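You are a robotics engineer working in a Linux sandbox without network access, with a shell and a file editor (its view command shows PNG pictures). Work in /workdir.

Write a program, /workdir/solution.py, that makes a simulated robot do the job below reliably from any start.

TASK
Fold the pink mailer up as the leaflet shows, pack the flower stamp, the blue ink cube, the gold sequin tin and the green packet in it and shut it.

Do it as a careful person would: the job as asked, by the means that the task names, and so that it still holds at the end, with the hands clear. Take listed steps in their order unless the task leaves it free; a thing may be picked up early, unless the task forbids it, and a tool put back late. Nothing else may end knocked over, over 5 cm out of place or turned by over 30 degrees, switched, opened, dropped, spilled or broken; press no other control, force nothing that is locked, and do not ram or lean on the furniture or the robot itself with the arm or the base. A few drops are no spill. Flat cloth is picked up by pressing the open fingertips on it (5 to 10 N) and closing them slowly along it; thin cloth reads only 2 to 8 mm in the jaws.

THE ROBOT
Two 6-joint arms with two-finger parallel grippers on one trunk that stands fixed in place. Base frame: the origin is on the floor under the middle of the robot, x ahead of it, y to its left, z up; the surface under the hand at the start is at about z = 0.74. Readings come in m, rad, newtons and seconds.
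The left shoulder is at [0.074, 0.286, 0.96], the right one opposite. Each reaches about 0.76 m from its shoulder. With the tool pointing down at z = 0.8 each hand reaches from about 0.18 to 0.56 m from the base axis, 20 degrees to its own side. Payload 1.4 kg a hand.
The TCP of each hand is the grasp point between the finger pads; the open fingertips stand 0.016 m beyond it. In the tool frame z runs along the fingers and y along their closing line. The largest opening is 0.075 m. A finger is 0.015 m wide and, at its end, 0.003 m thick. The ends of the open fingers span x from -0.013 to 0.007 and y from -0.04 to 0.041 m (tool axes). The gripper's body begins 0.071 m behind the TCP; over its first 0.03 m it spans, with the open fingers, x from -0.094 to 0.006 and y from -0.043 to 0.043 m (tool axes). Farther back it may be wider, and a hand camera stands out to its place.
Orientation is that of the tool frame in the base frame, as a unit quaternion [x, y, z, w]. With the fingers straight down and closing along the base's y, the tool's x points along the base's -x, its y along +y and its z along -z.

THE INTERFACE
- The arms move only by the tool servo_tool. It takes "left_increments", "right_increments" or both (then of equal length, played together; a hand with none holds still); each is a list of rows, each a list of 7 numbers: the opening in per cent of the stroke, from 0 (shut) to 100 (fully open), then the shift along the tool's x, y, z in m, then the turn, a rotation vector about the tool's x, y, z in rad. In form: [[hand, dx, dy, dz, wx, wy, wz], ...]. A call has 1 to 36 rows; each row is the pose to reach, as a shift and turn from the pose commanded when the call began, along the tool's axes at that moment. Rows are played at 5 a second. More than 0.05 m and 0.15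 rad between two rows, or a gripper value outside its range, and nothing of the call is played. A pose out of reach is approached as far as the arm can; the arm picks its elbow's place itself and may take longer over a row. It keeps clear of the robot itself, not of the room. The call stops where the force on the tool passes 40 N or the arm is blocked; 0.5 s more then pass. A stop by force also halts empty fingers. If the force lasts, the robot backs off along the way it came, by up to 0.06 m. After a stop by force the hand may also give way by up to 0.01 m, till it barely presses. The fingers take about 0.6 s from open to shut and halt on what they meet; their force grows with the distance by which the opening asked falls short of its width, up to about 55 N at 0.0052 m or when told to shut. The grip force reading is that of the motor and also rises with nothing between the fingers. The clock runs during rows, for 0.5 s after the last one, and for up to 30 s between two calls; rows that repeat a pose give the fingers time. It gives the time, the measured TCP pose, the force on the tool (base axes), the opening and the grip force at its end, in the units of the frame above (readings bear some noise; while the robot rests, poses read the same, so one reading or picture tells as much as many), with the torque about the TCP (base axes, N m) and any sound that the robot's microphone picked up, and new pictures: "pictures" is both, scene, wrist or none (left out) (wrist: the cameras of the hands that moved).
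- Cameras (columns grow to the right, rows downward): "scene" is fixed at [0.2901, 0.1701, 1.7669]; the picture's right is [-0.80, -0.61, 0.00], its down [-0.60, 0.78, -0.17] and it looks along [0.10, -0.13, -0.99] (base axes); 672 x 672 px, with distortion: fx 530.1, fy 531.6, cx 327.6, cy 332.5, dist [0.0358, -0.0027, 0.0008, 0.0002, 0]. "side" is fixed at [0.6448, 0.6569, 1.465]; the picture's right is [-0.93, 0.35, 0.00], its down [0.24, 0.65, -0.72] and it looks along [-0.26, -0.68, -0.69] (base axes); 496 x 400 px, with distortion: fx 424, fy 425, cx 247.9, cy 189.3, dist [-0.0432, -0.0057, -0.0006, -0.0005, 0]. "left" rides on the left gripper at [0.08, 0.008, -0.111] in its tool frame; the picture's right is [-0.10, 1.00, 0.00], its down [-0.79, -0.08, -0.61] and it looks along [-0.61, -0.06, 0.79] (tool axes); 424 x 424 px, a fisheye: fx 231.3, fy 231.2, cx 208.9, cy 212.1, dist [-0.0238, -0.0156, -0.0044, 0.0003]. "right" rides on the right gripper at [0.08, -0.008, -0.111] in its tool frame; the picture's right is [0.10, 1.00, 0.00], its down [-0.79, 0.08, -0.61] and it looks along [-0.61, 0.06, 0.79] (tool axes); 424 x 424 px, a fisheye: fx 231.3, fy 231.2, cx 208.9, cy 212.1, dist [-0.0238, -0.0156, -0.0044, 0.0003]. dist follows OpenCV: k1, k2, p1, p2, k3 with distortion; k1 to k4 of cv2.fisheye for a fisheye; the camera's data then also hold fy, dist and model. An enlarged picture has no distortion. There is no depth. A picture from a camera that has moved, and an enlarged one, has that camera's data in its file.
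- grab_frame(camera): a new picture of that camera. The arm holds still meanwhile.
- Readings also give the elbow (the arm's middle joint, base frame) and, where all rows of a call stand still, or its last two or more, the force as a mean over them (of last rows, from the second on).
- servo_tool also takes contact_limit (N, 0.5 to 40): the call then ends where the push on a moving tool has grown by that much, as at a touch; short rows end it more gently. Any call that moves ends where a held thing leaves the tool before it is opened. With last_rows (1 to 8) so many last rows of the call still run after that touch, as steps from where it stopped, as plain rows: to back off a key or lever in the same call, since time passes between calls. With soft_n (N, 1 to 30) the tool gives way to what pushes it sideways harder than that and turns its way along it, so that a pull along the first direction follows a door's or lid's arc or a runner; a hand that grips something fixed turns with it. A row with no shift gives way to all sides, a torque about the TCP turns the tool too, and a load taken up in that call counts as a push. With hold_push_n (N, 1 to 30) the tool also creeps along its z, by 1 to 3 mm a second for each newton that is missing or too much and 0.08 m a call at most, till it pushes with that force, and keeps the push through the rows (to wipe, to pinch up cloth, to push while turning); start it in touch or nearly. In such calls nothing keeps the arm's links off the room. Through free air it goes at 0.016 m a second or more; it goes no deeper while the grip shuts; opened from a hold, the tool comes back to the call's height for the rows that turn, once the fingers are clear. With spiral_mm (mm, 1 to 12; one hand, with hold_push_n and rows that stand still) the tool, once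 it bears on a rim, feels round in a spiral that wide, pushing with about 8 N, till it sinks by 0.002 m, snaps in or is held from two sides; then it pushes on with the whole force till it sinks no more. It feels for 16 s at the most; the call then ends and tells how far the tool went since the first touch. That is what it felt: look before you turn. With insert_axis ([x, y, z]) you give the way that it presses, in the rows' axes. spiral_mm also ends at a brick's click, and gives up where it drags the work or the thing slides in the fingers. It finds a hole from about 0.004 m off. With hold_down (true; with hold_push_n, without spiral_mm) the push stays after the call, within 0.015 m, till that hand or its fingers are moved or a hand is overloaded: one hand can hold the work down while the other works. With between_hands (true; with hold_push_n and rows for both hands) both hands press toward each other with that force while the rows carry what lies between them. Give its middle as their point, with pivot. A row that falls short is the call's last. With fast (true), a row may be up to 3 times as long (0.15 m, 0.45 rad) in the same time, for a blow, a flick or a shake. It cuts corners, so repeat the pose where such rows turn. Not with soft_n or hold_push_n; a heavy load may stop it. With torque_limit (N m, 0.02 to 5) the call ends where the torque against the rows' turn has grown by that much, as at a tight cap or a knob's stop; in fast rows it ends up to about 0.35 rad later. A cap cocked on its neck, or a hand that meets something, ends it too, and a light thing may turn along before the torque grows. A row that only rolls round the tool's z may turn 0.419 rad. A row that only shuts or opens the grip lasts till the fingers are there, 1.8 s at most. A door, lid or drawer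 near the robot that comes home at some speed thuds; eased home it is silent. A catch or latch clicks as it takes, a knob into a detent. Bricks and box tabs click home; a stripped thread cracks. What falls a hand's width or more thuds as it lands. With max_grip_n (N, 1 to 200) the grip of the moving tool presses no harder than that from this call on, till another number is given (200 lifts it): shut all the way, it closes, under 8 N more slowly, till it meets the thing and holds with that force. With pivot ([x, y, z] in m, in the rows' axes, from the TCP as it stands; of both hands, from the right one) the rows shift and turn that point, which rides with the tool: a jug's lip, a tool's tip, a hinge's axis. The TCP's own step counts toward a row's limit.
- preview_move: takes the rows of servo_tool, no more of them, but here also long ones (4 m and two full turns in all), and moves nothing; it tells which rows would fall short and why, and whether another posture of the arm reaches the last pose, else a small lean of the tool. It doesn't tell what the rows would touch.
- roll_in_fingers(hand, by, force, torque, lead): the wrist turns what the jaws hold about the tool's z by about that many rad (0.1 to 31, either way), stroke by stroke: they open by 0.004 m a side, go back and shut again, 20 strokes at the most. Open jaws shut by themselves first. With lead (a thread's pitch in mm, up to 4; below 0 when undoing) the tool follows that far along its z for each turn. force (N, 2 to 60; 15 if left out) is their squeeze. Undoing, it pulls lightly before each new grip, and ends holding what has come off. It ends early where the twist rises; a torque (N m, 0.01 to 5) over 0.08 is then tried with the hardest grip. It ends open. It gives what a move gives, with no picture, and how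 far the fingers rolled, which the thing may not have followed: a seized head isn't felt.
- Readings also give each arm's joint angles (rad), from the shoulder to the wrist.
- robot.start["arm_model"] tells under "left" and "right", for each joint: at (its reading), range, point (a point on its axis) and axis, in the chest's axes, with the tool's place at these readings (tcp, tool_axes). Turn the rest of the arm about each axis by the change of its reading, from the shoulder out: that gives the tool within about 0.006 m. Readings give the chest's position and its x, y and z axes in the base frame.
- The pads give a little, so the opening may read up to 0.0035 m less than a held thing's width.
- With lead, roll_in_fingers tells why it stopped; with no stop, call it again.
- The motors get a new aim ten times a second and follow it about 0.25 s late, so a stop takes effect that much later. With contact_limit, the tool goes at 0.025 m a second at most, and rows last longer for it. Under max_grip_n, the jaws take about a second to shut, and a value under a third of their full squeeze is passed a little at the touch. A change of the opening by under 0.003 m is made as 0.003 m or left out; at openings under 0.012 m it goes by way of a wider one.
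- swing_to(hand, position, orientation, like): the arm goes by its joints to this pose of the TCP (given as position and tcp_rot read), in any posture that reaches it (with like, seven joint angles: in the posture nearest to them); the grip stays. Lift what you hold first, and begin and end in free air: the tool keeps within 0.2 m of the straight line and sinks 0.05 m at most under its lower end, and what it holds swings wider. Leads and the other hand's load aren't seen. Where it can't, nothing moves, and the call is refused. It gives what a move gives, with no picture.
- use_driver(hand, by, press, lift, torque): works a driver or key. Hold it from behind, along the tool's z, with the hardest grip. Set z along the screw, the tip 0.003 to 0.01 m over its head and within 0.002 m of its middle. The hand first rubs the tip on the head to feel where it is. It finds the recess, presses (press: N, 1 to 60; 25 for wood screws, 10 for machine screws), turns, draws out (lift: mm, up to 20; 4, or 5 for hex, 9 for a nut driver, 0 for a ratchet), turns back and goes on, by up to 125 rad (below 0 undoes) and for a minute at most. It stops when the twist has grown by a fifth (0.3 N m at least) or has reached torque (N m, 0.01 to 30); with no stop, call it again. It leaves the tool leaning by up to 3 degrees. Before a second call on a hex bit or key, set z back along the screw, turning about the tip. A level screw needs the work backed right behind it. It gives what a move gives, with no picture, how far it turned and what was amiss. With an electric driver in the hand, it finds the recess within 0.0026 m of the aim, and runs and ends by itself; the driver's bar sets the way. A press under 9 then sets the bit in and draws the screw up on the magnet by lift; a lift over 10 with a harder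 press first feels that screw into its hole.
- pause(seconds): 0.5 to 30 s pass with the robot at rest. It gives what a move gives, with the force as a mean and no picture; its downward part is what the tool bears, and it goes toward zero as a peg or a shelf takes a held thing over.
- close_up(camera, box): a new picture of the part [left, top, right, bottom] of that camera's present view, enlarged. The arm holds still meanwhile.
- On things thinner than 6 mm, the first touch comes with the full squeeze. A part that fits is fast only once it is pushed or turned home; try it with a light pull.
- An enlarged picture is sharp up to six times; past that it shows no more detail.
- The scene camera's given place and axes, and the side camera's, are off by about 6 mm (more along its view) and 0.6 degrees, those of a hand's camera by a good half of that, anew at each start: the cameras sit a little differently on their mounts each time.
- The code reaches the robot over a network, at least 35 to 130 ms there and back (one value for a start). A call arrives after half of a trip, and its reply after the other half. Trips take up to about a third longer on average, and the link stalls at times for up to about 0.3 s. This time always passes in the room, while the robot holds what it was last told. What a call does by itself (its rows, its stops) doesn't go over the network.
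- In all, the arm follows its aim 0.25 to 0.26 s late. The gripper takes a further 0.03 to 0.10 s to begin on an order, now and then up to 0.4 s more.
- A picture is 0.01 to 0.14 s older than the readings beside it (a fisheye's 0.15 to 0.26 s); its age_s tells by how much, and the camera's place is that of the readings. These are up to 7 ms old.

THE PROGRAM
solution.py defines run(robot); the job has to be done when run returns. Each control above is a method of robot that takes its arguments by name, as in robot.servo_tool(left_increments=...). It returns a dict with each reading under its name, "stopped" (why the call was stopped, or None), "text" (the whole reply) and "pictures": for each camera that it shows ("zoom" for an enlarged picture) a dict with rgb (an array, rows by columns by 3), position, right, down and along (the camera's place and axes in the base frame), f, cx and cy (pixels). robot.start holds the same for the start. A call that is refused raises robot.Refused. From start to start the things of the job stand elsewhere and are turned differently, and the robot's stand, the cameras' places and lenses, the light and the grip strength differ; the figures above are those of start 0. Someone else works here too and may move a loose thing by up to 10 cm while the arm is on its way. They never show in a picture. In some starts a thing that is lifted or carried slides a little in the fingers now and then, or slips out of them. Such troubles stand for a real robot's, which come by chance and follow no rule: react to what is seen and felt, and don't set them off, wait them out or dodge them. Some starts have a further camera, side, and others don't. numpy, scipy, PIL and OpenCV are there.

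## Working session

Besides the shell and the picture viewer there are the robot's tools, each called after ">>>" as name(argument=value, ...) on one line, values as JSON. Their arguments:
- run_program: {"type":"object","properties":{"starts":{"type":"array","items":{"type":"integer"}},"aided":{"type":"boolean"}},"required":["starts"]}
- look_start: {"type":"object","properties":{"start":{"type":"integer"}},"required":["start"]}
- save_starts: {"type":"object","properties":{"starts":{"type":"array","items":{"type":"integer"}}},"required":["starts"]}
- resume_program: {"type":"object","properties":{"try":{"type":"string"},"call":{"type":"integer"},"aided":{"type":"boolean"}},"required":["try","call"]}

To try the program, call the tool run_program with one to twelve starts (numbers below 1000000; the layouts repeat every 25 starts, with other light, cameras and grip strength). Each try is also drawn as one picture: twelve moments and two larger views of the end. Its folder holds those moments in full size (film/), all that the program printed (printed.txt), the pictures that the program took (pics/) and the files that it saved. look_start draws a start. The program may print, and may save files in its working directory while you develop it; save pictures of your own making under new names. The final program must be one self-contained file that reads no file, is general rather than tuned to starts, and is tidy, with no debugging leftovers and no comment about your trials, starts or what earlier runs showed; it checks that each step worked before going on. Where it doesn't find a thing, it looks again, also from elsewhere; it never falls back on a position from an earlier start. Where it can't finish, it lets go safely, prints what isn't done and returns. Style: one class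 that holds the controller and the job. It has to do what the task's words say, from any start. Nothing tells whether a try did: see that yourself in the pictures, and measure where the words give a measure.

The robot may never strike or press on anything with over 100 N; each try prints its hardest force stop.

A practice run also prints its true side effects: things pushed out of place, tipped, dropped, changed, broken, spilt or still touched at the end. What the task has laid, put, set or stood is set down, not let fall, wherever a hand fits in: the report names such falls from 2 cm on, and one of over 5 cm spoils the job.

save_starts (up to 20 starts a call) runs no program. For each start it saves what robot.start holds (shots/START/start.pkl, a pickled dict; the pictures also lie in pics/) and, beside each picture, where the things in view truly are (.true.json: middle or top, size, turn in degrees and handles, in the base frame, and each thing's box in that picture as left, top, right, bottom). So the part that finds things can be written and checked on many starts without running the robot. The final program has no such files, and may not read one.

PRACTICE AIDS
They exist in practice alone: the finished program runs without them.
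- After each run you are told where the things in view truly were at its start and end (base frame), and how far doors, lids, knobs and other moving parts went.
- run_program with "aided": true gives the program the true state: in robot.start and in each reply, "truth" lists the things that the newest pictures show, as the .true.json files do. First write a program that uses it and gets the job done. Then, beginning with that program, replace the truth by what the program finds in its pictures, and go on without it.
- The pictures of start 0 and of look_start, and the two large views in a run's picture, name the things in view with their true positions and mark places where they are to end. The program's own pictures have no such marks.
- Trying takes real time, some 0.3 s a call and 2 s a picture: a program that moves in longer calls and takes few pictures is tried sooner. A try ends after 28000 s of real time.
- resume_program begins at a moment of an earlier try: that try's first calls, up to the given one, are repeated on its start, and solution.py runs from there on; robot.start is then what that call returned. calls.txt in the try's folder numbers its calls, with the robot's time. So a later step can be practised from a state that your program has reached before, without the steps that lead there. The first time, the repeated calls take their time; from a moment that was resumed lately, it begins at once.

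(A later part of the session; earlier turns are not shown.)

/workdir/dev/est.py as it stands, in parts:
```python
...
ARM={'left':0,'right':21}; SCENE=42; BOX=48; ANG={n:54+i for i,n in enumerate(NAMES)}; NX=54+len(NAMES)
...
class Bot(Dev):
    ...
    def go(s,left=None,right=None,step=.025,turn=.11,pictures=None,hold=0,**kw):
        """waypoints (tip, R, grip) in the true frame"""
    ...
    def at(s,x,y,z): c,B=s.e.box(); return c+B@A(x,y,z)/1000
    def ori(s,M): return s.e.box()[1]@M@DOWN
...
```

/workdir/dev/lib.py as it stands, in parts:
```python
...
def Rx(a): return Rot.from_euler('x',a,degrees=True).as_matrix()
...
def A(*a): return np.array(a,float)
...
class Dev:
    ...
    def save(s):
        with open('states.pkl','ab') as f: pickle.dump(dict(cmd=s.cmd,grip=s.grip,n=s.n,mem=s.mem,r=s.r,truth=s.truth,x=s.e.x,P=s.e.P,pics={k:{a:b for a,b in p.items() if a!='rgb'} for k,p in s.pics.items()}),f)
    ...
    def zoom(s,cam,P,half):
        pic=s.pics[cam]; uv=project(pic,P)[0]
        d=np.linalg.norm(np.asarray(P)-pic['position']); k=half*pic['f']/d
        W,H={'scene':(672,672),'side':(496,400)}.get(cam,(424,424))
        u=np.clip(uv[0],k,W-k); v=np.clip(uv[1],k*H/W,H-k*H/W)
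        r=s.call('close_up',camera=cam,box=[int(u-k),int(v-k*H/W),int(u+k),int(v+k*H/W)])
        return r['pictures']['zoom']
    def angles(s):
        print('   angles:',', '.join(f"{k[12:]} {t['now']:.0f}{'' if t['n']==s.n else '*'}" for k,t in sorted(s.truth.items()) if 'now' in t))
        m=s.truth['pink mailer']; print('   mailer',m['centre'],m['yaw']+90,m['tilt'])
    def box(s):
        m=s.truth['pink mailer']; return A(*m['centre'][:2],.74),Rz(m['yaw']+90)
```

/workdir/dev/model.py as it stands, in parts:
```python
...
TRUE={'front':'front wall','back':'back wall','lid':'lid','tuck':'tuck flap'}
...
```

```bash
cd /workdir; cat dev/lib.py dev/model.py dev/kin.py dev/est.py dev/util.py mk.sh mo.py
```

```text
import numpy as np, cv2, pickle, os, json, time
from scipy.spatial.transform import Rotation as Rot, Slerp
np.set_printoptions(precision=4, suppress=True, linewidth=170)
DOWN=np.diag([-1.,1.,-1.])
def Rx(a): return Rot.from_euler('x',a,degrees=True).as_matrix()
def Ry(a): return Rot.from_euler('y',a,degrees=True).as_matrix()
def Rz(a): return Rot.from_euler('z',a,degrees=True).as_matrix()
def A(*a): return np.array(a,float)
def project(pic,P):
    P=np.asarray(P,float).reshape(-1,3)-pic['position']
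    x,y,z=P@np.asarray(pic['right']),P@np.asarray(pic['down']),P@np.asarray(pic['along'])
    fy=pic.get('fy',pic['f']); d=pic.get('dist')
    if pic.get('model')=='fisheye':
        r=np.hypot(x,y)+1e-12; t=np.minimum(np.arctan2(r,z),1.35); t2=t*t
        s=t*(1+t2*(d[0]+t2*(d[1]+t2*(d[2]+t2*d[3]))))/r; x,y=x*s,y*s
    else:
        z=np.maximum(z,.005); x,y=x/z,y/z
        if d is not None:
            r2=x*x+y*y; k=1+r2*(d[0]+r2*(d[1]+r2*d[4]))
            x,y=x*k+2*d[2]*x*y+d[3]*(r2+2*x*x), y*k+d[2]*(r2+2*y*y)+2*d[3]*x*y
    return np.c_[pic['f']*x+pic['cx'],fy*y+pic['cy']]
class Dev:
    def __init__(s,robot,state=None):
        s.robot=robot; s.r=dict(robot.start); s.n=0; s.pics=dict(robot.start.get('pictures',{})); s.truth={}
        s.cmd={h:s.pose(h) for h in('left','right')}; s.grip={'left':100.,'right':100.}; s.mem={}
        s.note(robot.start)
        if state:
            with open(f'/workdir/runs/{state[0]}/states.pkl','rb') as f:
                while True:
                    try: t=pickle.load(f)
                    except EOFError: break
                    if t['n']==state[1]: st=t
            s.st=st
            s.cmd,s.grip,s.n,s.mem=st['cmd'],st['grip'],st['n'],st['mem']
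            s.r={**st['r'],**s.r}; s.pics={**st['pics'],**s.pics}; s.truth={**st['truth'],**s.truth}
    def note(s,r):
        s.r.update({k:v for k,v in r.items() if k not in('pictures','truth')})
        for k,p in r.get('pictures',{}).items(): s.pics[k]=p
        for t in r.get('truth',[]) or []: s.truth[t['name']]=dict(t,n=s.n)
    def call(s,name,**kw):
        r=getattr(s.robot,name)(**kw); s.n+=1; s.note(r); s.last=r
        return r
    def save(s):
        with open('states.pkl','ab') as f: pickle.dump(dict(cmd=s.cmd,grip=s.grip,n=s.n,mem=s.mem,r=s.r,truth=s.truth,x=s.e.x,P=s.e.P,pics={k:{a:b for a,b in p.items() if a!='rgb'} for k,p in s.pics.items()}),f)
    def pose(s,h): return np.array(s.r[h+'_position'],float),Rot.from_quat(s.r[h+'_tcp_rot']).as_matrix()
    def F(s,h): return np.array(s.r[h+'_contact_force'])
    def dense(s,h,way,step,turn):
        p,R=s.cmd[h]; g=s.grip[h]; out=[]
        for w in way:
            p1=p if w[0] is None else np.asarray(w[0],float); R1=R if len(w)<2 or w[1] is None else w[1]; g1=g if len(w)<3 or w[2] is None else w[2]
            rv=Rot.from_matrix(R.T@R1).as_rotvec()
            n=max(1,int(np.ceil(max(np.linalg.norm(p1-p)/step,np.linalg.norm(rv)/turn)-1e-6)))
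            for i in range(1,n+1): out.append((p+(p1-p)*i/n,R@Rot.from_rotvec(rv*i/n).as_matrix(),g+(g1-g)*i/n))
            p,R,g=p1,R1,g1
        return out
    def move(s,left=None,right=None,step=.03,turn=.12,pictures=None,quiet=False,**kw):
        ways={h:s.dense(h,w,step,turn) for h,w in(('left',left),('right',right)) if w}
        n=max(len(w) for w in ways.values())
        for w in ways.values(): w+= [w[-1]]*(n-len(w))
        for i in range(0,n,36):
            args={}
            for h,w in ways.items():
                p0,R0=s.cmd[h]
                args[h+'_increments']=[[float(np.clip(g,0,100)),*map(float,R0.T@(p-p0)),*map(float,Rot.from_matrix(R0.T@R).as_rotvec())] for p,R,g in w[i:i+36]]
            if pictures and i+36>=n: args['pictures']=pictures
            r=s.call('servo_tool',**args,**kw)
            for h,w in ways.items():
                p,R,g=w[i:i+36][-1]; s.cmd[h]=(p,R); s.grip[h]=g
                if r['stopped']: s.cmd[h]=s.pose(h)
            if r['stopped']: print('STOPPED',r['stopped']); break
        if not quiet:
            for h in ways: s.show(h)
        return r
    def show(s,h):
        p,R=s.pose(h); pc,Rc=s.cmd[h]
        print(f'#{s.n} t={s.r["t"]} {h} p={p} err={np.round((p-pc)*1000,1)} rot={np.round(np.degrees(Rot.from_matrix(R@Rc.T).as_rotvec()),1)} F={s.F(h)} gap={s.r[h+"_finger_gap"]} gf={s.r[h+"_grasp_force"]} q={np.round(np.delete(s.r[h+"_joint angles"],2),2)}')
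    def zoom(s,cam,P,half):
        pic=s.pics[cam]; uv=project(pic,P)[0]
        d=np.linalg.norm(np.asarray(P)-pic['position']); k=half*pic['f']/d
        W,H={'scene':(672,672),'side':(496,400)}.get(cam,(424,424))
        u=np.clip(uv[0],k,W-k); v=np.clip(uv[1],k*H/W,H-k*H/W)
        r=s.call('close_up',camera=cam,box=[int(u-k),int(v-k*H/W),int(u+k),int(v+k*H/W)])
        return r['pictures']['zoom']
    def angles(s):
        print('   angles:',', '.join(f"{k[12:]} {t['now']:.0f}{'' if t['n']==s.n else '*'}" for k,t in sorted(s.truth.items()) if 'now' in t))
        m=s.truth['pink mailer']; print('   mailer',m['centre'],m['yaw']+90,m['tilt'])
    def box(s):
        m=s.truth['pink mailer']; return A(*m['centre'][:2],.74),Rz(m['yaw']+90)
def _mir(pts): return [(x,-y) for x,y in pts][::-1]
def _panels():
    ear=[(64.3,94.8),(122,94.8),(120,127),(106,152),(68,152),(64.3,148)]
    notch=[(-124.3+11*np.cos(a),11*np.sin(a)) for a in np.radians([90,60,30,0,-30,-60,-90])]
    corner=[(277.5+22*np.sin(a),60.2+22*np.cos(a)) for a in np.radians([90,67.5,45,22.5,0])]
    P={'base':(None,None,None,[(-61.5,-98.2),(61.5,-98.2),(61.5,98.2),(-61.5,98.2)]),
       'front':('base',(-61.5,0),(0,1),[(-61.5,-94.8),(-61.5,94.8),(-124.3,94.8)]+notch+[(-124.3,-94.8)]),
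       'back':('base',(61.5,0),(0,-1),[(61.5,94.8),(61.5,-94.8),(124.7,-94.8),(124.7,94.8)]),
       'lid':('back',(124.7,0),(0,-1),[(124.7,87.4),(124.7,-87.4),(243.8,-87.4),(243.8,87.4)]),
       'tuck':('lid',(243.8,0),(0,-1),[(243.8,82.2),(243.8,-82.2)]+_mir(corner)+corner)}
    side={'fear':('front',94.8,[(-122,94.8),(-64.3,94.8),(-64.3,148),(-68,152),(-106,152),(-120,127)]),
          'bear':('back',94.8,ear),
          'outer':('base',98.2,[(-61.5,98.2),(61.5,98.2),(62.8,105),(62.8,161.3),(-62.8,161.3),(-62.8,105)]),
          'top':('outer',161.3,[(-58.7,161.3),(58.7,161.3),(58.4,168.1),(-58.4,168.1)]),
          'inner':('top',168.1,[(-58.4,168.1),(58.4,168.1),(55.8,228.5),(44.5,228.5),(42.5,231.5),(22.5,231.5),(20.5,228.5),(-20.5,228.5),(-22.5,231.5),(-42.5,231.5),(-44.5,228.5),(-55.8,228.5)]),
          'wing':('lid',87.4,[(127,87.4),(236,87.4),(217.5,140.5),(177,140.5),(163,132.5),(151,124),(139,112.5),(132,104),(128,96)])}
    for s,t in((1,'L'),(-1,'R')):
        for n,(par,y,pts) in side.items():
            if s<0: pts=[(x,-y_) for x,y_ in [pts[1],pts[0]]+pts[:1:-1]]
            P[n+t]=(par+t if par in side else par,(0,s*y),(s,0),pts)
    return {n:(par,h and A(*h,1.5)/1000,ax and A(*ax,0),np.c_[np.array(pts,float),np.full(len(pts),1.5)]/1000) for n,(par,h,ax,pts) in P.items()}
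PANELS=_panels()
SLOTS=[np.array([(x-12.5,y-2.2,1.5),(x-12.5,y+2.2,1.5),(x+12.5,y+2.2,1.5),(x+12.5,y-2.2,1.5)])/1000 for x in(-32.5,32.5) for y in(-91.4,91.4)]
TRUE={'front':'front wall','back':'back wall','lid':'lid','tuck':'tuck flap'}
for t,w in(('L','left'),('R','right')):
    TRUE.update({'fear'+t:w+' front ear','bear'+t:w+' back ear','outer'+t:w+' outer wall','top'+t:w+' wall top','inner'+t:w+' inner wall','wing'+t:w+' lid wing'})
def frames(ang):
    T={}
    for n,(par,h,ax,pts) in PANELS.items():
        if par is None: T[n]=(np.eye(3),np.zeros(3)); continue
        R=cv2.Rodrigues(ax*np.radians(ang.get(n,0.)))[0]; Rp,tp=T[par]
        T[n]=(Rp@R,Rp@(h-R@h)+tp)
    return T
def chroma(rgb):
    f=cv2.GaussianBlur(rgb.astype(np.float32),(0,0),.7)
    return (f[...,0]+f[...,2]-2*f[...,1])/(f.sum(2)+40)
def flat_edges(step=.004):
    pts,nor=[],[]
    loops=[p[3] for p in PANELS.values()]+SLOTS
    for poly in loops:
        for a,b in zip(poly,np.roll(poly,-1,0)):
            L=np.linalg.norm(b-a); k=int(L/step)
            for t in (np.arange(k)+.5)/max(k,1):
                pts.append(a+(b-a)*t); nor.append(np.cross((b-a)/L,A(0,0,1)))
    pts,nor=np.array(pts),np.array(nor)
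    def inside(q): 
        f=lambda poly: cv2.pointPolygonTest((poly[:,:2]*1000).astype(np.float32),(float(q[0]*1000),float(q[1]*1000)),False)>=0
        return any(f(p[3]) for p in PANELS.values()) and not any(f(s) for s in SLOTS)
    keep=np.array([not inside(p+n*.0012) and not inside(p+n*.0036) for p,n in zip(pts,nor)])
    return pts[keep],nor[keep]
FE,FN=flat_edges()
def moved(pic,x):
    R=Rot.from_rotvec(x[3:6]).as_matrix()
    return dict(pic,position=pic['position']+x[:3],right=R@pic['right'],down=R@pic['down'],along=R@pic['along'])
def fit_cam(pic,c,B,verbose=False):
    """camera pose correction from the flat blank at c,B"""
    ch=chroma(pic['rgb']); H,W=ch.shape; x=np.zeros(6)
    lum=cv2.GaussianBlur(pic['rgb'].astype(np.float32).sum(2),(0,0),.7)
    P=FE@B.T+c; N=FN@B.T
    for it,rad in enumerate([30,30,20,20,12,12,6,6,3,3,3]):
        cam=moved(pic,x); view=P-cam['position']
        Q=P+np.sign((view*N).sum(1))[:,None]*A(0,0,.0015)
        uv=project(cam,Q); t=project(cam,Q+np.cross(A(0,0,1),N)*.001)-uv; n=np.c_[t[:,1],-t[:,0]]; n/=np.linalg.norm(n,axis=1)[:,None]
        n*=np.sign(((project(cam,Q+N*.001)-uv)*n).sum(1))[:,None]
        s=np.arange(-rad-2,rad+2.01,.5); g=(uv[:,None]+s[None,:,None]*n[:,None]).astype(np.float32)
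        v=cv2.remap(ch,g[...,0],g[...,1],cv2.INTER_LINEAR,borderValue=np.nan); l=cv2.remap(lum,g[...,0],g[...,1],cv2.INTER_LINEAR)
        d=np.nan_to_num(v[:,:-4]-v[:,4:]); s2=s[2:-2]; d[(l[:,4:]<.4*l[:,:-4])]=0
        j=np.clip((d*np.exp(-.5*(s2/rad/1.5)**2)).argmax(1),1,len(s2)-2); i=np.arange(len(j)); a,b,e=d[i,j-1],d[i,j],d[i,j+1]
        off=s2[j]+.5*np.clip(.5*(a-e)/np.minimum(a-2*b+e,-1e-9),-1,1); ok=(b>.05)&(view@cam['along']>.02)
        J=np.stack([((project(moved(pic,x+dx),Q)-uv)*n).sum(1)/1e-4 for dx in np.eye(6)*1e-4],1)
        dx=np.zeros(6); pr=np.diag(1/A(.02,.02,.02,.08,.08,.08)**2)
        for _ in range(5):
            sg=max(.4,rad/4); w=ok/(1+((off-J@dx)/sg)**2)/sg**2
            dx=np.linalg.solve(J.T@(J*w[:,None])+pr,J.T@(w*off)-pr@x)
        x+=dx
    res=(off-J@dx)[ok]
    return x,ok.sum(),np.median(abs(res))
def draw(pic,c,B,ang={},k=2):
    im=cv2.resize(pic['rgb'],None,fx=k,fy=k,interpolation=cv2.INTER_CUBIC); T=frames(ang)
    for n,poly in [(n,p[3]) for n,p in PANELS.items()]+[('base',s) for s in SLOTS]:
        R,t=T[n]; q=np.concatenate([np.linspace(a,b,8) for a,b in zip(poly,np.roll(poly,-1,0))])
        uv=(project(pic,(q@R.T+t)@B.T+c)+.5)*k-.5
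        cv2.polylines(im,[np.round(np.clip(uv,-5e3,5e3)*16).astype(np.int32)],True,(0,0,255),1,cv2.LINE_AA,4)
    return im
def rod(v): return cv2.Rodrigues(np.asarray(v,float))[0]
def rvec(R): return Rot.from_matrix(R).as_rotvec()
class Kin:
    def __init__(s,m,chest):
        k=[0,1,3,4,5,6]
        s.at=np.array(m['at'])[k]; s.lim=np.array(m['range'])[k]; s.pt=np.array(m['point'])[k]+chest; s.ax=np.array(m['axis'])[k]
        s.ax/=np.linalg.norm(s.ax,axis=1)[:,None]
        s.tcp=np.array(m['tcp'])+chest; s.R=Rot.from_matrix(np.array(m['tool_axes']).T).as_matrix()
    def fk(s,q,full=False):
        R=np.eye(3); t=np.zeros(3); P=[]; X=[]
        for p,a,d in zip(s.pt,s.ax,q-s.at):
            P.append(R@p+t); X.append(R@a); r=rod(a*d); t=t+R@(p-r@p); R=R@r
        if full: return R@s.tcp+t,R@s.R,np.array(P),np.array(X)
        return R@s.tcp+t,R@s.R
    def ik(s,p,R,q,margin=.03,shift=0):
        q=np.array(q,float); lo,hi=s.lim[:,0]+margin,s.lim[:,1]-margin; lo[2]=.36; lo=lo+shift; hi=hi+shift
        for _ in range(40):
            p0,R0,P,X=s.fk(q,True); e=np.r_[p-p0,.2*cv2.Rodrigues(R@R0.T)[0].ravel()]
            if np.linalg.norm(e)<1e-4: break
            J=np.c_[np.cross(X,p0-P),.2*X].T
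            dq=np.linalg.solve(J.T@J+1e-5*np.eye(6),J.T@e); q=np.clip(q+dq*min(1,.4/abs(dq).max()),lo,hi)
        return q,np.linalg.norm(e)
def qof(r,h): return np.delete(np.array(r[h+'_joint angles'],float),2)
TABLE=.74
NAMES=[n for n in PANELS if n!='base']
ARM={'left':0,'right':21}; SCENE=42; BOX=48; ANG={n:54+i for i,n in enumerate(NAMES)}; NX=54+len(NAMES)
CHAIN={}
for _n,_p in PANELS.items(): CHAIN[_n]=[] if _p[0] is None else CHAIN[_p[0]]+[_n]
def _outline(poly,step=.004):
    P,N=[],[]
    for a,b in zip(poly,np.roll(poly,-1,0)):
        L=np.linalg.norm(b-a); k=max(1,int(round(L/step)))
        for t in (np.arange(k)+.5)/k: P.append(a+(b-a)*t); N.append(np.cross((b-a)/L,A(0,0,1)))
    return np.array(P),np.array(N)
RIM=[(n,*_outline(p[3])) for n,p in PANELS.items()]+[('base',*_outline(s)) for s in SLOTS]
def sample(img,g): return cv2.remap(img,g[...,0].astype(np.float32),g[...,1].astype(np.float32),cv2.INTER_LINEAR,borderValue=np.nan)
class Est:
    def __init__(s,start):
        s.kin={h:Kin(start['arm_model'][h],np.array(start['chest position'])) for h in ARM}
        d=np.radians(1); sd=np.r_[A(8,8,4)/1000,A(.3,.6,1)*d,A(1,1,2.5,2.5,2.5)*d,A(1,1.5,5,8)/1000,[.004]*3,[.3*d]*3]
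        s.x=np.zeros(NX)
        for o in ARM.values(): s.x[o+11:o+15]=A(.5,1.8,8,12)/1000
        s.P=np.diag(np.r_[sd,sd,A(6,6,9)/1000,[.6*d]*3,.1,.1,1e-4,1e-4,1e-4,.3,[1e-3]*len(NAMES)]**2); s.x[BOX+2]=TABLE
    def load(s,h,q):
        p,R,P,X=s.kin[h].fk(q,True)
        ms=np.array([(P[1]+P[2])/2,(P[2]+P[3])/2,(P[3]+P[4])/2,P[4],p+R@A(-.044,0,-.09)]); m=A(1.5,1,.45,.4,.7)
        out=[]
        for j in range(1,5):
            v=m[j-1:]@(ms[j-1:]-P[j]); out.append(-9.81*(v[1]*X[j][0]-v[0]*X[j][1]))
        return np.array(out)
    def dq(s,h,q,x=None,g=None):
        a=(s.x if x is None else x)[ARM[h]:]; d=np.r_[0,a[6:11]]; d[1:5]+=a[11:15]*(s.load(h,q) if g is None else g); return d
    def hand(s,h,q,x=None,g=None):
        a=(s.x if x is None else x)[ARM[h]:]; K=s.kin[h]; p,R=K.fk(q+s.dq(h,q,x,g)); Z=rod(a[3:6])
        return Z@(p-K.pt[0])+K.pt[0]+a[:3],Z@R
    def command(s,h,p,R,q):
        a=s.x[ARM[h]:]; K=s.kin[h]; Z=rod(a[3:6]); d=s.dq(h,q)
        qt,e=K.ik(Z.T@(p-K.pt[0]-a[:3])+K.pt[0],Z.T@R,q+d,shift=d)
        return qt-s.dq(h,qt-d),e
    def camera(s,pic,x=None):
        x=s.x if x is None else x; C=np.c_[pic['right'],pic['down'],pic['along']]
        if pic['cam'] not in ARM:
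            return pic['position']+x[SCENE:SCENE+3],rod(x[SCENE+3:SCENE+6])@C
        h=pic['cam']; p0,R0=pic['read']; p,R=s.hand(h,pic['q'],x,pic['g']); a=x[ARM[h]:]
        return p+R@(R0.T@(pic['position']-p0)+a[15:18]),R@rod(a[18:21])@R0.T@C
    def placed(s,pic,x=None,extra=np.zeros(6)):
        p,C=s.camera(pic,x); C=rod(extra[3:])@C
        return dict(pic,position=p+extra[:3],right=C[:,0],down=C[:,1],along=C[:,2])
    def tag(s,pic,cam,r):
        pic=dict(pic,cam=cam)
        if cam in ARM: q=qof(r,cam); pic.update(q=q,read=s.kin[cam].fk(q),g=s.load(cam,q))
        return pic
    def box(s,x=None):
        b=(s.x if x is None else x)[BOX:]; return b[:3].copy(),rod(A(b[3],b[4],0))@rod(A(0,0,b[5]))
    def angles(s,x=None): return {n:np.degrees((s.x if x is None else x)[i]) for n,i in ANG.items()}
    def world(s,x=None):
        c,B=s.box(x); return {n:(B@R,B@t+c) for n,(R,t) in frames(s.angles(x)).items()}
    def reset(s,i,mean,sd):
        s.P[i,:]=0; s.P[:,i]=0; s.P[i,i]=sd**2
        if mean is not None: s.x[i]=mean
    def bent(s,sd=5,**ang):
        for n,a in ang.items(): s.reset(ANG[n],None if a is None else np.radians(a),np.radians(sd))
    def shifted(s,m=.01,deg=4):
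        for i,v in((0,m),(1,m),(5,np.radians(deg))): s.P[BOX+i,BOX+i]+=v*v
    def edges(s,cam,T):
        H,W=cam['rgb'].shape[:2]; mask=np.zeros((H,W),np.uint8); parts=[]
        order=[0]+list(range(len(PANELS),len(RIM)))+list(range(1,len(PANELS)))
        for k in order:
            n,P,N=RIM[k]; R,t=T[n]; P=P@R.T+t; N=N@R.T; z=R[:,2]*.0015
            a,b=project(cam,P+z),project(cam,P-z); px=lambda u:np.round(np.clip(u,-3e3,3e3)*8).astype(np.int32)
            if k<len(PANELS):
                for u in(a,b): cv2.fillPoly(mask,[px(u)],255,cv2.LINE_8,3)
                cv2.fillPoly(mask,[px((a+b)/2)],255,cv2.LINE_8,3)
            else: cv2.fillPoly(mask,[px((a+b)/2)],0,cv2.LINE_8,3)
            m=(a+b)/2; t=project(cam,P+np.cross(R[:,2],N)*.001)-m; nn=np.c_[t[:,1],-t[:,0]]; nn/=np.linalg.norm(nn,axis=1)[:,None]+1e-9
            nn*=np.where(((project(cam,P+N*.001)-m)*nn).sum(1)<0,-1,1)[:,None]
            up=((a-b)*nn).sum(1)>0
            parts.append((np.where(up[:,None],P+z,P-z),np.where(up[:,None],a,b),nn,np.full(len(P),list(PANELS).index(n))))
        Q,uv,nn,who=map(np.concatenate,zip(*parts))
        v=Q-cam['position']; front=v@cam['along']>.45*np.linalg.norm(v,axis=1)
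        m=sample(mask.astype(np.float32),uv[:,None]+A(1.8,2.8)[None,:,None]*nn[:,None])
        ok=front&(m.max(1)<128)
        return Q[ok],uv[ok],nn[ok],who[ok]
    def observe(s,pics,radii=(20,14,10,6,4,3,3)):
        n=NX+6*len(pics); x0=np.r_[s.x,np.zeros(n-NX)]; x=x0.copy(); Lam=np.zeros((n,n)); Lam[:NX,:NX]=np.linalg.inv(s.P)
        maps=[]
        for k,pic in enumerate(pics):
            sd=np.repeat(A(.0006,.002) if pic['cam'] in ARM else A(.0002,.0003),3); i=np.arange(6)+NX+6*k; Lam[i,i]=1/sd**2
            maps.append((chroma(pic['rgb']),cv2.GaussianBlur(pic['rgb'].astype(np.float32).sum(2),(0,0),.7)))
        for rad in radii:
            T=s.world(x); c,B=s.box(x); Js,offs,info=[],[],[]
            for k,pic in enumerate(pics):
                e=NX+6*k; cam=s.placed(pic,x,x[e:e+6]); Q,uv,nn,who=s.edges(cam,T)
                if len(Q)<3: info.append((0,0)); continue
                u=np.arange(-rad-2,rad+2.01,.5); g=uv[:,None]+u[None,:,None]*nn[:,None]; v,l=sample(maps[k][0],g),sample(maps[k][1],g)
                d=np.nan_to_num(v[:,:-4]-v[:,4:]); u=u[2:-2]; d[l[:,4:]<.4*l[:,:-4]]=0
                j=np.clip((d*np.exp(-.5*(u/rad/1.5)**2)).argmax(1),1,len(u)-2); i=np.arange(len(j)); a,b,f=d[i,j-1],d[i,j],d[i,j+1]
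                off=u[j]+.5*np.clip(.5*(a-f)/np.minimum(a-2*b+f,-1e-9),-1,1); ok=b>.05; info.append((len(Q),int((ok&(abs(off)<1.2)).sum())))
                Q,uv,nn,who,off=Q[ok],uv[ok],nn[ok],who[ok],off[ok]
                G=np.stack([((project(cam,Q+dx)-uv)*nn).sum(1)/1e-4 for dx in np.eye(3)*1e-4],1)
                J=np.zeros((len(Q),n)); Jc=-np.c_[G,np.cross(Q-cam['position'],G)]; J[:,e:e+6]=Jc
                p0,C0=s.camera(pic,x); o=ARM.get(pic['cam'],SCENE)
                for i in range(o,o+(21 if o!=SCENE else 6)):
                    y=x.copy(); y[i]+=1e-5; p1,C1=s.camera(pic,y); D=C1@np.linalg.inv(C0)
                    J[:,i]=Jc@np.r_[p1-p0,D[2,1],D[0,2],D[1,0]]/1e-5
                J[:,BOX:BOX+6]=np.c_[G,np.cross(Q-c,G)]
                for nm,i in ANG.items():
                    m=np.isin(who,[a for a,b in enumerate(PANELS) if nm in CHAIN[b]]); R,t=T[nm]
                    J[m,i]=np.cross(Q[m]-(R@PANELS[nm][1]+t),G[m])@(R@PANELS[nm][2])
                Js.append(J); offs.append(off)
            if not Js: return info
            J,off=np.concatenate(Js),np.concatenate(offs); dx=np.zeros(n); sg=max(.6,rad/4)
            for _ in range(5):
                w=.3/(1+((off-J@dx)/sg)**2)/sg**2; Hs=J.T@(J*w[:,None])+Lam
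                dx=np.linalg.solve(Hs,J.T@(w*off)-Lam@(x-x0))
            x+=dx
        s.x=x[:NX]; s.P=np.linalg.inv(Hs)[:NX,:NX]; s.extra=x[NX:]
        return info
class Bot(Dev):
    def __init__(s,robot,state=None):
        Dev.__init__(s,robot,state)
        if not state: s.mem.update(start={k:robot.start[k] for k in('arm_model','chest position')},q={h:qof(s.r,h) for h in ARM})
        s.e=Est(s.mem['start']); s.q=s.mem['q']
        if state: s.e.x,s.e.P=s.st['x'],s.st['P']
    def pic(s,cam): return s.e.tag(s.pics[cam],cam,s.r)
    def tip(s,h):
        p,R=s.e.hand(h,qof(s.r,h)); return p+R@A(0,0,.016),R
    def aim(s,h):
        p,R=s.e.hand(h,s.q[h]); return p+R@A(0,0,.016),R
    def go(s,left=None,right=None,step=.025,turn=.11,pictures=None,hold=0,**kw):
        """waypoints (tip, R, grip) in the true frame"""
        plan={}; s.save()
        for h,way in(('left',left),('right',right)):
            if not way: continue
            keep=s.cmd[h]; s.cmd[h]=s.aim(h); pts=s.dense(h,way,step,turn); s.cmd[h]=keep; q=s.q[h]; plan[h]=[]
            for p,R,g in pts:
                q,e=s.e.command(h,p-R@A(0,0,.016),R,q)
                if e>.002: raise RuntimeError(f'{h} unreachable {p} {e} {q}')
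                plan[h].append((*s.e.kin[h].fk(q),g))
            plan[h]+=[plan[h][-1]]*hold; s.q[h]=q
        r=s.move(**plan,step=.05,turn=.149,pictures=pictures,quiet=True,**kw)
        for h in plan:
            if r['stopped'] or 'out of reach' in r['text']: s.cmd[h]=s.pose(h); s.q[h]=qof(s.r,h); print('RESYNC',[l for l in r['text'].split('\n') if 'reach' in l])
            s.tell(h)
        for l in r['text'].split('\n'):
            if any(w in l for w in('sound','click','thud','heard')): print('   >>',l)
        return r
    def tell(s,h):
        c,B=s.e.box(); p,R=s.tip(h); a,Ra=s.aim(h)
        print(f'#{s.n} t={s.r["t"]} {h[0]} tip={np.round((p-c)@B*1000,1)} err={np.round((p-a)@B*1000,1)} rot={np.degrees(np.linalg.norm(rvec(R@Ra.T))):.1f} F={np.round(s.F(h)@B,1)} gap={s.r[h+"_finger_gap"]*1000:.1f} q={np.round(qof(s.r,h),2)}')
    def at(s,x,y,z): c,B=s.e.box(); return c+B@A(x,y,z)/1000
    def ori(s,M): return s.e.box()[1]@M@DOWN
    def calib(s):
        c,B=s.box(); s.e.x[BOX:BOX+2]=c[:2]; s.e.x[BOX+5]=np.arctan2(B[1,0],B[0,0]); s.e.reset(BOX,None,.0004); s.e.reset(BOX+1,None,.0004); s.e.reset(BOX+5,None,.005)
        for k,(rx,ry,rz) in enumerate([(0,-10,0),(0,-35,60),(20,-20,-60),(-20,-30,0)]):
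            w={}
            for h,sg in(('left',1),('right',-1)):
                p=s.at(30,sg*170,110); sh=s.e.kin[h].pt[0]; az=np.degrees(np.arctan2(*(p-sh)[1::-1]))
                w[h]=[(p,Rz(az)@Rx(-sg*(rx+10))@Ry(ry)@Rz(-sg*rz)@DOWN,100)]
            s.go(**w,pictures='wrist' if k else 'both',hold=1,step=.04,turn=.14)
            print(s.e.observe([s.pic(h) for h in list(ARM)+([] if k else ['scene'])],(30,30,20,14,10,6,4,3,3)),np.round(s.e.extra*1000,1))
exec(open('/workdir/dev/lib.py').read()); exec(open('/workdir/dev/model.py').read())
from PIL import Image
import glob
def load(f):
    p=json.load(open(f[:-4]+'.json')); p={k:(np.array(v) if isinstance(v,list) else v) for k,v in p.items()}
    p['rgb']=np.array(Image.open(f).convert('RGB')); return p
def show(ims,cols,f='/workdir/v/a.png'):
    h=max(i.shape[0] for i in ims); w=max(i.shape[1] for i in ims); W=np.zeros((h*((len(ims)-1)//cols+1),w*cols,3),np.uint8)
    for k,i in enumerate(ims): W[k//cols*h:k//cols*h+i.shape[0],k%cols*w:k%cols*w+i.shape[1]]=i
    Image.fromarray(W).save(f)
exec(open('/workdir/dev/kin.py').read())
exec(open('/workdir/dev/est.py').read())
#!/bin/bash
cd /workdir; cat dev/lib.py dev/model.py dev/kin.py dev/est.py "$@" > /workdir/solution.py
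#!/usr/bin/env python3
import sys,os
from PIL import Image, ImageDraw
cols=int(sys.argv[1]); w=int(sys.argv[2]); fs=sys.argv[3:]
ims=[Image.open(f).convert('RGB') for f in fs]
ims=[i.resize((w,int(w*i.size[1]/i.size[0])),Image.LANCZOS) for i in ims]
rows=[ims[i:i+cols] for i in range(0,len(ims),cols)]
H=[max(i.size[1] for i in r) for r in rows]
W=Image.new('RGB',(cols*w,sum(H)))
for k,(f,i) in enumerate(zip(fs,ims)):
    d=ImageDraw.Draw(i); d.rectangle([0,0,90,12],fill=(0,0,0)); d.text((2,0),os.path.basename(f)[:-4],fill=(255,255,0))
    W.paste(i,(k%cols*w,sum(H[:k//cols])))
W.save('/workdir/v/a.png')
```

```bash
cd /workdir; cat runs/008_start7/calls.txt | head -30; ls runs/008_start7 runs/008_start7/pics | head -60; cat shots/7/pics/000_scene.true.json 2>/dev/null | head -c 2500; ls shots/7
```

```text
1 2.4 s servo_tool
2 5.3 s servo_tool
3 9.8 s servo_tool
4 13.1 s servo_tool
5 15.9 s servo_tool
6 17.5 s servo_tool
7 18.7 s servo_tool
8 19.9 s servo_tool
9 21.1 s servo_tool
10 22.3 s servo_tool
11 23.6 s servo_tool
12 24.8 s servo_tool
13 26.0 s servo_tool
14 26.1 s grab_frame
15 27.3 s servo_tool
16 28.3 s servo_tool
17 29.7 s servo_tool
18 31.5 s servo_tool
19 33.3 s servo_tool
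20 34.7 s servo_tool
21 45.3 s pause
22 45.4 s grab_frame
runs/008_start7:
calls.txt
film
film.png
pics
printed.txt
solution.py
states.pkl

runs/008_start7/pics:
000_left.json
000_left.png
000_right.json
000_right.png
000_scene.json
000_scene.png
000_side.json
000_side.png
001_left.json
001_left.png
001_right.json
001_right.png
001_scene.json
001_scene.png
002_left.json
002_left.png
002_right.json
002_right.png
003_left.json
003_left.png
003_right.json
003_right.png
005_left.json
005_left.png
005_right.json
005_right.png
017_right.json
017_right.png
019_right.json
019_right.png
019_scene.json
019_scene.png
020_right.json
020_right.png
020_scene.json
020_scene.png
021_right.json
021_right.png
021_scene.json
021_scene.png
022_right.json
022_right.png
022_scene.json
022_scene.png
023_right.json
023_right.png
023_scene.json
023_scene.png
024_right.json
024_right.png
{"time_s": 0.0, "things": [{"name": "pink mailer", "centre": [0.342, 0.081, 0.741], "size": [0.196, 0.123, 0.003], "yaw": -82.0, "tilt": 0, "foot_top_z": [0.74, 0.743], "box": [368, 277, 503, 374]}, {"name": "flower stamp", "centre": [0.481, -0.457, 0.757], "size": [0.05, 0.036, 0.017], "yaw": 6.0, "tilt": 0, "foot_top_z": [0.749, 0.766], "box": [69, 281, 102, 317]}, {"name": "pink mailer inside", "top": [0.345, 0.082, 0.743], "size": [0.152, 0.096], "yaw": -82.0}, {"name": "blue ink cube", "centre": [0.48, -0.384, 0.757], "size": [0.036, 0.036, 0.017], "yaw": -8.0, "tilt": 0, "foot_top_z": [0.749, 0.766], "box": [112, 297, 145, 328]}, {"name": "gold sequin tin", "centre": [0.48, -0.31, 0.757], "size": [0.046, 0.046, 0.017], "yaw": 0.0, "tilt": 0, "foot_top_z": [0.749, 0.766], "box": [157, 312, 188, 342]}, {"name": "green packet", "centre": [0.479, -0.237, 0.757], "size": [0.054, 0.036, 0.016], "yaw": 4.0, "tilt":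 0, "foot_top_z": [0.749, 0.765], "box": [201, 321, 233, 361]}, {"name": "pink mailer front wall", "centre": [0.25, 0.068, 0.741], "moves": "turns", "axis": [-0.15, 0.99, 0.0], "pivot": [0.281, 0.072, 0.741], "now": 0.0, "shut_open": [90.0, 0.0], "box": [382, 254, 506, 297]}, {"name": "pink mailer right front ear", "centre": [0.269, -0.053, 0.741], "handles": [[0.276, -0.074, 0.741]], "moves": "turns", "axis": [-0.99, -0.15, 0.0], "pivot": [0.263, -0.026, 0.741], "now": -0.0, "shut_open": [90.0, 0.0], "box": [349, 242, 384, 276]}, {"name": "pink mailer right outer wall", "centre": [0.36, -0.047, 0.741], "moves": "turns", "axis": [-0.99, -0.15, 0.0], "pivot": [0.356, -0.016, 0.741], "now": 0.0, "shut_open": [90.0, 0.0], "box": [328, 270, 381, 351]}, {"name": "pink mailer right wall top", "centre": [0.365, -0.082, 0.741], "moves": "turns", "axis": [-0.99, -0.15, 0.0], "pivot": [0.365, -0.078, 0.741], "now": 0.0, "shut_open": [90.0, 0.0], "box": [325, 272, 341, 343]}, {"name": "pink mailer left front ear", "centre": [0.233, 0.189, 0.741], "handles": [[0.234, 0.211, 0.741]], "moves": "turns", "axis": [0.99, 0.15, 0.0], "pivot": [0.235, 0.161, 0.741], "now": -0.0, "shut_open": [90.0, 0.0], "box": [501, 261, 540, 301]}, {"name": "pink mailer back wall", "centre": [0.434, 0.095, 0.741], "moves": "turns", "axis": [0.15, -0.99, 0.0], "pivot": [0.402, 0.09, 0.741], "now": -0.0, "shut_open": [90.0, 0.0], "box": [364, 351, 491, 412]}, {"name": "pink mailer left outer wall", "centre": [0.323, 0.21, 0.741], "moves": "turns", "axis": [0.99, 0.15, 0.0], "pivot": pics
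start.pkl
```

```bash
cd /workdir; python3 - <<'E'
import re
s=open('dev/est.py').read()
s=s.replace("""        if state: s.e.x,s.e.P=s.st['x'],s.st['P']
""","""        if state: s.e.x,s.e.P=s.st['x'],s.st['P']
        s.off=s.mem.setdefault('off',{h:A(0,0,.016) for h in ARM})
""")
s=s.replace("return p+R@A(0,0,.016),R","return p+R@s.off[h],R").replace("p-R@A(0,0,.016),R,q)","p-R@s.off[h],R,q)")
open('dev/est.py','w').write(s)
s=open('dev/lib.py').read()
a=s.index("    def angles(s):"); b=s.index("    def box(s):")
s=s[:a]+'''    def angles(s,only=None):
        t={n:s.truth.get('pink mailer '+k) for n,k in TRUE.items()}; m=s.truth['pink mailer']
        print('   ang:',' '.join(f"{n}={v['now']:.1f}{'' if v['n']==s.n else '*'}" for n,v in t.items() if v and (n in only.split() if only else abs(v['now'])>.4)),'|',m['centre'],m['yaw']+90,m['tilt'])
    def tang(s): return {n:s.truth['pink mailer '+k]['now'] for n,k in TRUE.items() if 'pink mailer '+k in s.truth}
'''+s[b:]
open('dev/lib.py','w').write(s)
E
cat > dev/e5.py <<'E'
def run(robot):
    d=Bot(robot,('008_start7',5))
    RL=d.ori(Rx(-20)); RR=d.ori(Rx(30)); O='outerR topR innerR'
    d.go(right=[(None,None,60)],hold=2)
    d.off['right']=A(0,-.0225,.016)
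    d.go(left=[(d.at(0,40,8),)],right=[(d.at(0,-245,30),),(d.at(0,-245,6),)],hold=2)
    d.go(left=[(d.at(0,40,0),)],right=[(d.at(0,-245,2),)],hold=2)
    for z in (0,-2,-4,-6):
        d.go(right=[(d.at(0,-245,z),)],hold=2)
    for y in(-235,-230,-226,-222):
        d.go(right=[(d.at(0,y,-4),)],hold=1,step=.004,pictures='wrist'); d.angles(O)
    d.zoom('right',d.at(0,-228,0),.03)
    for z in(-1,2,5,8,12,20,35):
        d.go(right=[(d.at(0,-222+z*z/248,z),)],step=.003,pictures='wrist'); d.angles(O)
    d.zoom('right',d.at(0,-220,30),.03)
    d.save()
E
./mk.sh dev/e5.py
```

```text
(no output)
```

>>> resume_program(try="008_start7", call=5, aided=true)

```text
start 7: the program ran to its end; ended at 37 s after 20 calls; force stops 0; side effects: swap box is still touched; picture: runs/009_start7/film.png
truly, at the start (base frame, m): pink mailer middle [0.342, 0.081, 0.741], turned -82.0 degrees; flower stamp middle [0.481, -0.457, 0.757], turned 6.0 degrees; pink mailer inside top [0.345, 0.082, 0.743], turned -82.0 degrees; blue ink cube middle [0.48, -0.384, 0.757], turned -8.0 degrees; gold sequin tin middle [0.48, -0.31, 0.757], turned 0.0 degrees; green packet middle [0.479, -0.237, 0.757], turned 4.0 degrees; pink mailer front wall middle [0.25, 0.068, 0.741], turned to 0.0 degrees (shut 90.0, open 0.0); pink mailer right front ear middle [0.269, -0.053, 0.741], turned to -0.0 degrees (shut 90.0, open 0.0); pink mailer right outer wall middle [0.36, -0.047, 0.741], turned to 0.0 degrees (shut 90.0, open 0.0); pink mailer right wall top middle [0.365, -0.082, 0.741], turned to 0.0 degrees (shut 90.0, open 0.0); pink mailer left front ear middle [0.233, 0.189, 0.741], turned to -0.0 degrees (shut 90.0, open 0.0); pink mailer back wall middle [0.434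, 0.095, 0.741], turned to -0.0 degrees (shut 90.0, open 0.0); pink mailer left outer wall middle [0.323, 0.21, 0.741], turned to 0.0 degrees (shut 90.0, open 0.0); pink mailer right inner wall middle [0.37, -0.116, 0.741], turned to 0.0 degrees (shut 90.0, open 0.0); pink mailer right back ear middle [0.45, -0.027, 0.741], turned to 0.0 degrees (shut 90.0, open 0.0); pink mailer left wall top middle [0.318, 0.244, 0.741], turned to 0.0 degrees (shut 90.0, open 0.0)
truly, at the end (base frame, m): pink mailer middle [0.342, 0.081, 0.741], turned -82.0 degrees; flower stamp middle [0.481, -0.457, 0.757], turned 6.0 degrees; pink mailer inside top [0.345, 0.081, 0.743], turned -82.0 degrees; blue ink cube middle [0.48, -0.384, 0.757], turned -8.0 degrees; gold sequin tin middle [0.48, -0.31, 0.757], turned 0.0 degrees; green packet middle [0.479, -0.237, 0.757], turned 4.0 degrees; pink mailer right inner wall middle [0.37, -0.116, 0.742], turned to -0.0 degrees (shut 90.0, open 0.0); pink mailer right wall top middle [0.365, -0.082, 0.742], turned to -0.0 degrees (shut 90.0, open 0.0); pink mailer left outer wall middle [0.323, 0.209, 0.741], turned to 0.0 degrees (shut 90.0, open 0.0); pink mailer right outer wall middle [0.36, -0.048, 0.741], turned to 0.0 degrees (shut 90.0, open 0.0); pink mailer front wall middle [0.25, 0.067, 0.741], turned to 0.0 degrees (shut 90.0, open 0.0); pink mailer back wall middle [0.434, 0.094, 0.741], turned to 0.0 degrees (shut 90.0, open 0.0); pink mailer left wall top middle [0.318, 0.244, 0.742], turned to -0.0 degrees (shut 90.0, open 0.0); pink mailer left back ear middle [0.414, 0.215, 0.741], turned to 0.0 degrees (shut 90.0, open 0.0); pink mailer left front ear middle [0.233, 0.189, 0.742], turned to 0.0 degrees (shut 90.0, open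 0.0); pink mailer right front ear middle [0.269, -0.054, 0.742], turned to 0.0 degrees (shut 90.0, open 0.0)
truly, parts that move: pink mailer front wall turns from 90 (shut) to 0 (open) degrees: 0 at the start, 0 to 0 on the way, 0 at the end; pink mailer right front ear turns from 90 (shut) to 0 (open) degrees: -0 at the start, -0 to -0 on the way, 0 at the end; pink mailer right outer wall turns from 90 (shut) to 0 (open) degrees: 0 at the start, 0 to 0 on the way, 0 at the end; pink mailer right wall top turns from 90 (shut) to 0 (open) degrees: 0 at the start, 0 to 0 on the way, -0 at the end; pink mailer left front ear turns from 90 (shut) to 0 (open) degrees: -0 at the start, -0 to -0 on the way, 0 at the end; pink mailer back wall turns from 90 (shut) to 0 (open) degrees: -0 at the start, -0 to -0 on the way, 0 at the end; pink mailer left outer wall turns from 90 (shut) to 0 (open) degrees: 0 at the start, 0 to 0 on the way, 0 at the end; pink mailer right inner wall turns from 90 (shut) to 0 (open) degrees: 0 at the start, 0 to 0 on the way, -0 at the end
=23.7 r tip=[  -1.  -244.1   -1.7] err=[-1.   0.9  2.3] rot=0.4 F=[ 0.  -0.6  4.1] gap=45.2 q=[0.2  0.78 1.76 0.65 1.05 0.01]
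#12 t=24.9 r tip=[  -1.3 -243.6   -2.1] err=[-1.3  1.4  3.9] rot=0.5 F=[-0.3 -1.2  7.1] gap=45.2 q=[0.2  0.78 1.77 0.65 1.05 0.01]
#13 t=26.3 r tip=[  -1.6 -242.2   -1.9] err=[-1.6 -7.2  2.1] rot=1.2 F=[ 1.4 -7.5 12.1] gap=45.2 q=[0.22 0.77 1.77 0.65 1.08 0.03]
   ang: outerR=0.0 topR=-0.0 innerR=-0.0 | [0.342, 0.081, 0.741] 8.0 0
#14 t=27.5 r tip=[  -1.8 -241.8   -2.1] err=[ -1.8 -11.8   1.9] rot=2.3 F=[ 1.2 -9.5 13.9] gap=45.6 q=[0.22 0.77 1.77 0.65 1.1  0.04]
   ang: outerR=0.0 topR=-0.0 innerR=-0.0 | [0.342, 0.081, 0.741] 8.0 0
#15 t=28.4 r tip=[  -1.7 -240.9   -1.8] err=[ -1.7 -14.9   2.2] rot=3.1 F=[  0.6 -12.   16.5] gap=45.6 q=[0.23 0.76 1.77 0.65 1.11 0.05]
   ang: outerR=0.0 topR=-0.0 innerR=-0.0 | [0.342, 0.081, 0.741] 8.0 0
#16 t=29.4 r tip=[  -1.8 -240.    -2. ] err=[ -1.8 -18.    2. ] rot=4.0 F=[  0.9 -13.4  19.2] gap=45.6 q=[0.24 0.76 1.76 0.65 1.13 0.06]
   ang: outerR=0.0 topR=-0.0 innerR=-0.0 | [0.342, 0.081, 0.741] 8.0 0
#18 t=30.3 r tip=[  -1.6 -240.6   -2.1] err=[ -1.6 -18.6  -1.1] rot=4.3 F=[  2.3 -11.8  15.1] gap=45.6 q=[0.24 0.76 1.76 0.65 1.13 0.06]
   ang: outerR=0.0 topR=-0.0 innerR=-0.0 | [0.342, 0.081, 0.741] 8.0 0
#19 t=31.1 r tip=[   0.  -225.8    1. ] err=[ 0.  -3.8 -1. ] rot=0.8 F=[ 0.3 -0.5  1.8] gap=45.2 q=[0.26 0.76 1.77 0.63 1.07 0.06]
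   ang: outerR=0.0 topR=-0.0 innerR=-0.0 | [0.342, 0.081, 0.741] 8.0 0
#20 t=32.1 r tip=[   0.2 -225.     2.8] err=[ 0.2 -3.1 -2.2] rot=0.6 F=[ 0.3  0.2 -0.5] gap=45.2 q=[0.26 0.76 1.77 0.63 1.07 0.07]
   ang: outerR=0.0 topR=-0.0 innerR=-0.0 | [0.342, 0.081, 0.741] 8.0 0
#21 t=33.1 r tip=[  -0.4 -224.9    5.7] err=[-0.4 -3.1 -2.3] rot=0.5 F=[ 0.7 -0.4 -0.1] gap=45.2 q=[0.26 0.75 1.76 0.64 1.07 0.07]
   ang: outerR=0.0 topR=-0.0 innerR=-0.0 | [0.342, 0.081, 0.741] 8.0 0
#22 t=34.1 r tip=[  -0.1 -224.     9.4] err=[-0.1 -2.6 -2.6] rot=0.5 F=[ 0.9  0.4 -0.8] gap=45.2 q=[0.26 0.74 1.76 0.65 1.07 0.07]
   ang: outerR=0.0 topR=-0.0 innerR=-0.0 | [0.342, 0.081, 0.741] 8.0 0
#23 t=35.2 r tip=[   0.8 -223.9   17.9] err=[ 0.8 -3.5 -2.1] rot=0.5 F=[-0.6  0.7  0.1] gap=45.2 q=[0.26 0.73 1.75 0.68 1.07 0.07]
   ang: outerR=0.0 topR=-0.0 innerR=-0.0 | [0.342, 0.081, 0.741] 8.0 0
#24 t=37.0 r tip=[   1.3 -219.3   33.1] err=[ 1.3 -2.3 -1.9] rot=0.4 F=[ 0.5  1.3 -1.2] gap=45.2 q=[0.27 0.69 1.74 0.72 1.07 0.08]
   ang: outerR=0.0 topR=-0.0 innerR=-0.0 | [0.342, 0.081, 0.741] 8.0 0
```

```bash
cd /workdir; head -8 runs/009_start7/printed.txt; ls runs/009_start7/pics | grep png; python3 mo.py 2 600 $(ls runs/009_start7/pics/*zoom*.png)
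```

```text
#6 t=17.4 r tip=[  -0.6 -245.5   49.7] err=[-0.6 -0.5 -0.3] rot=0.3 F=[-0.8 -0.7 -0.4] gap=45.2 q=[ 0.15  0.68  1.74  0.8   1.05 -0.05]
#7 t=18.9 l tip=[-0.3 41.2  8. ] err=[-0.3  1.2 -0. ] rot=0.4 F=[-0.4  0.2  1.1] gap=0.0 q=[0.35 0.52 2.18 0.25 1.26 0.55]
#7 t=18.9 r tip=[  -0.5 -245.2    7.8] err=[-0.5 -0.2  1.8] rot=0.2 F=[ 0.1 -0.2  1.1] gap=45.2 q=[0.2  0.75 1.77 0.67 1.06 0.01]
#8 t=20.1 l tip=[-0.9 40.4  2.8] err=[-0.9  0.4  2.8] rot=0.2 F=[0.1 3.3 9.1] gap=0.0 q=[0.35 0.54 2.18 0.23 1.26 0.55]
#8 t=20.1 r tip=[  -0.7 -244.8    3.6] err=[-0.7  0.2  1.6] rot=0.2 F=[0.  0.2 0.7] gap=45.2 q=[0.2  0.76 1.77 0.66 1.06 0.01]
#9 t=21.3 r tip=[  -0.7 -245.2    1.1] err=[-0.7 -0.2  1.1] rot=0.2 F=[-0.5 -0.7  0.5] gap=45.2 q=[0.2  0.76 1.77 0.65 1.06 0.01]
#10 t=22.5 r tip=[  -0.3 -245.2   -0.8] err=[-0.3 -0.2  1.2] rot=0.2 F=[-0.1 -0.1  0.9] gap=45.2 q=[0.2  0.77 1.77 0.65 1.06 0.01]
#11 t=23.7 r tip=[  -1.  -244.1   -1.7] err=[-1.   0.9  2.3] rot=0.4 F=[ 0.  -0.6  4.1] gap=45.2 q=[0.2  0.78 1.76 0.65 1.05 0.01]
017_right.png
018_right.png
019_right.png
020_right.png
021_zoom.png
022_right.png
024_right.png
025_right.png
026_right.png
027_right.png
028_right.png
029_right.png
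031_zoom.png
```

View /workdir/v/a.png

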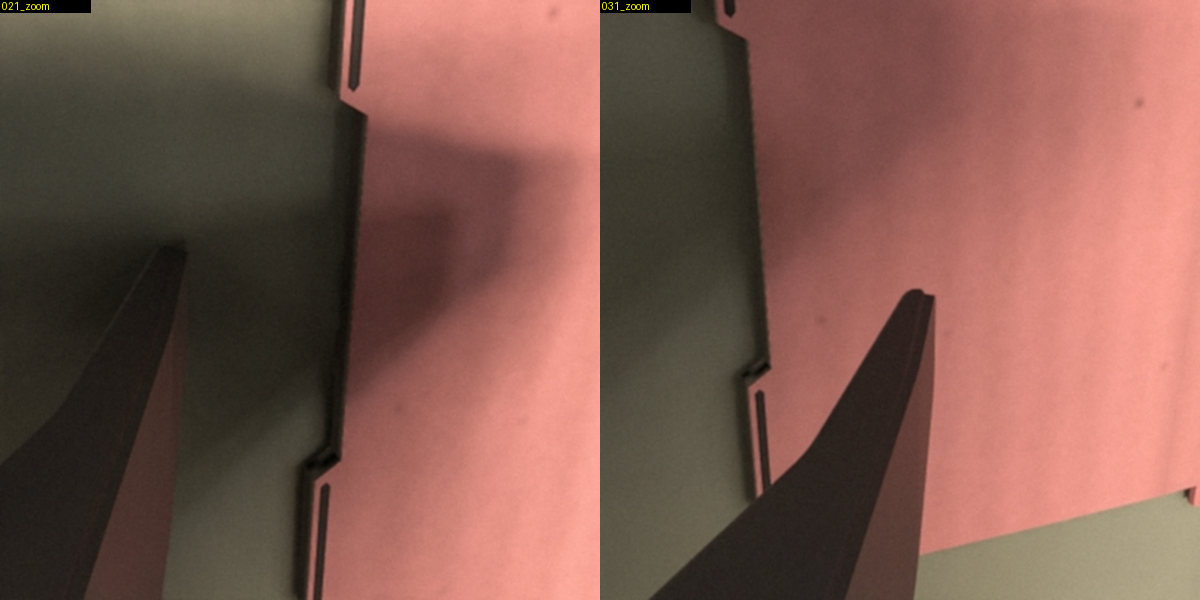

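```bash
cd /workdir; cat > dev/e5.py <<'E'
def run(robot):
    d=Bot(robot,('008_start7',5))
    RL=d.ori(Rx(-20)); RR=d.ori(Rx(30)); O='outerR topR innerR'
    d.go(right=[(None,None,60)],hold=2)
    d.off['right']=A(0,-.0225,.016)
    d.go(left=[(d.at(0,40,8),)],right=[(d.at(0,-233,30),),(d.at(0,-233,6),)],hold=2)
    d.go(left=[(d.at(0,40,0),)],right=[(d.at(0,-233,-2),)],hold=2)
    d.zoom('right',d.at(0,-228,0),.02)
    for y in(-230,-227,-224,-221):
        d.go(right=[(d.at(0,y,-1.5),)],hold=1,step=.004,pictures='wrist'); d.angles(O)
    d.zoom('right',d.at(0,-228,0),.02)
    for z in(1,3,5,8,12,20,35):
        d.go(right=[(d.at(0,-221+z*z/150,z),)],step=.003,pictures='wrist'); d.angles(O)
        if z in(8,35): d.zoom('right',d.at(0,-222,z),.02)
    d.save()
E
./mk.sh dev/e5.py
```

```text
(no output)
```

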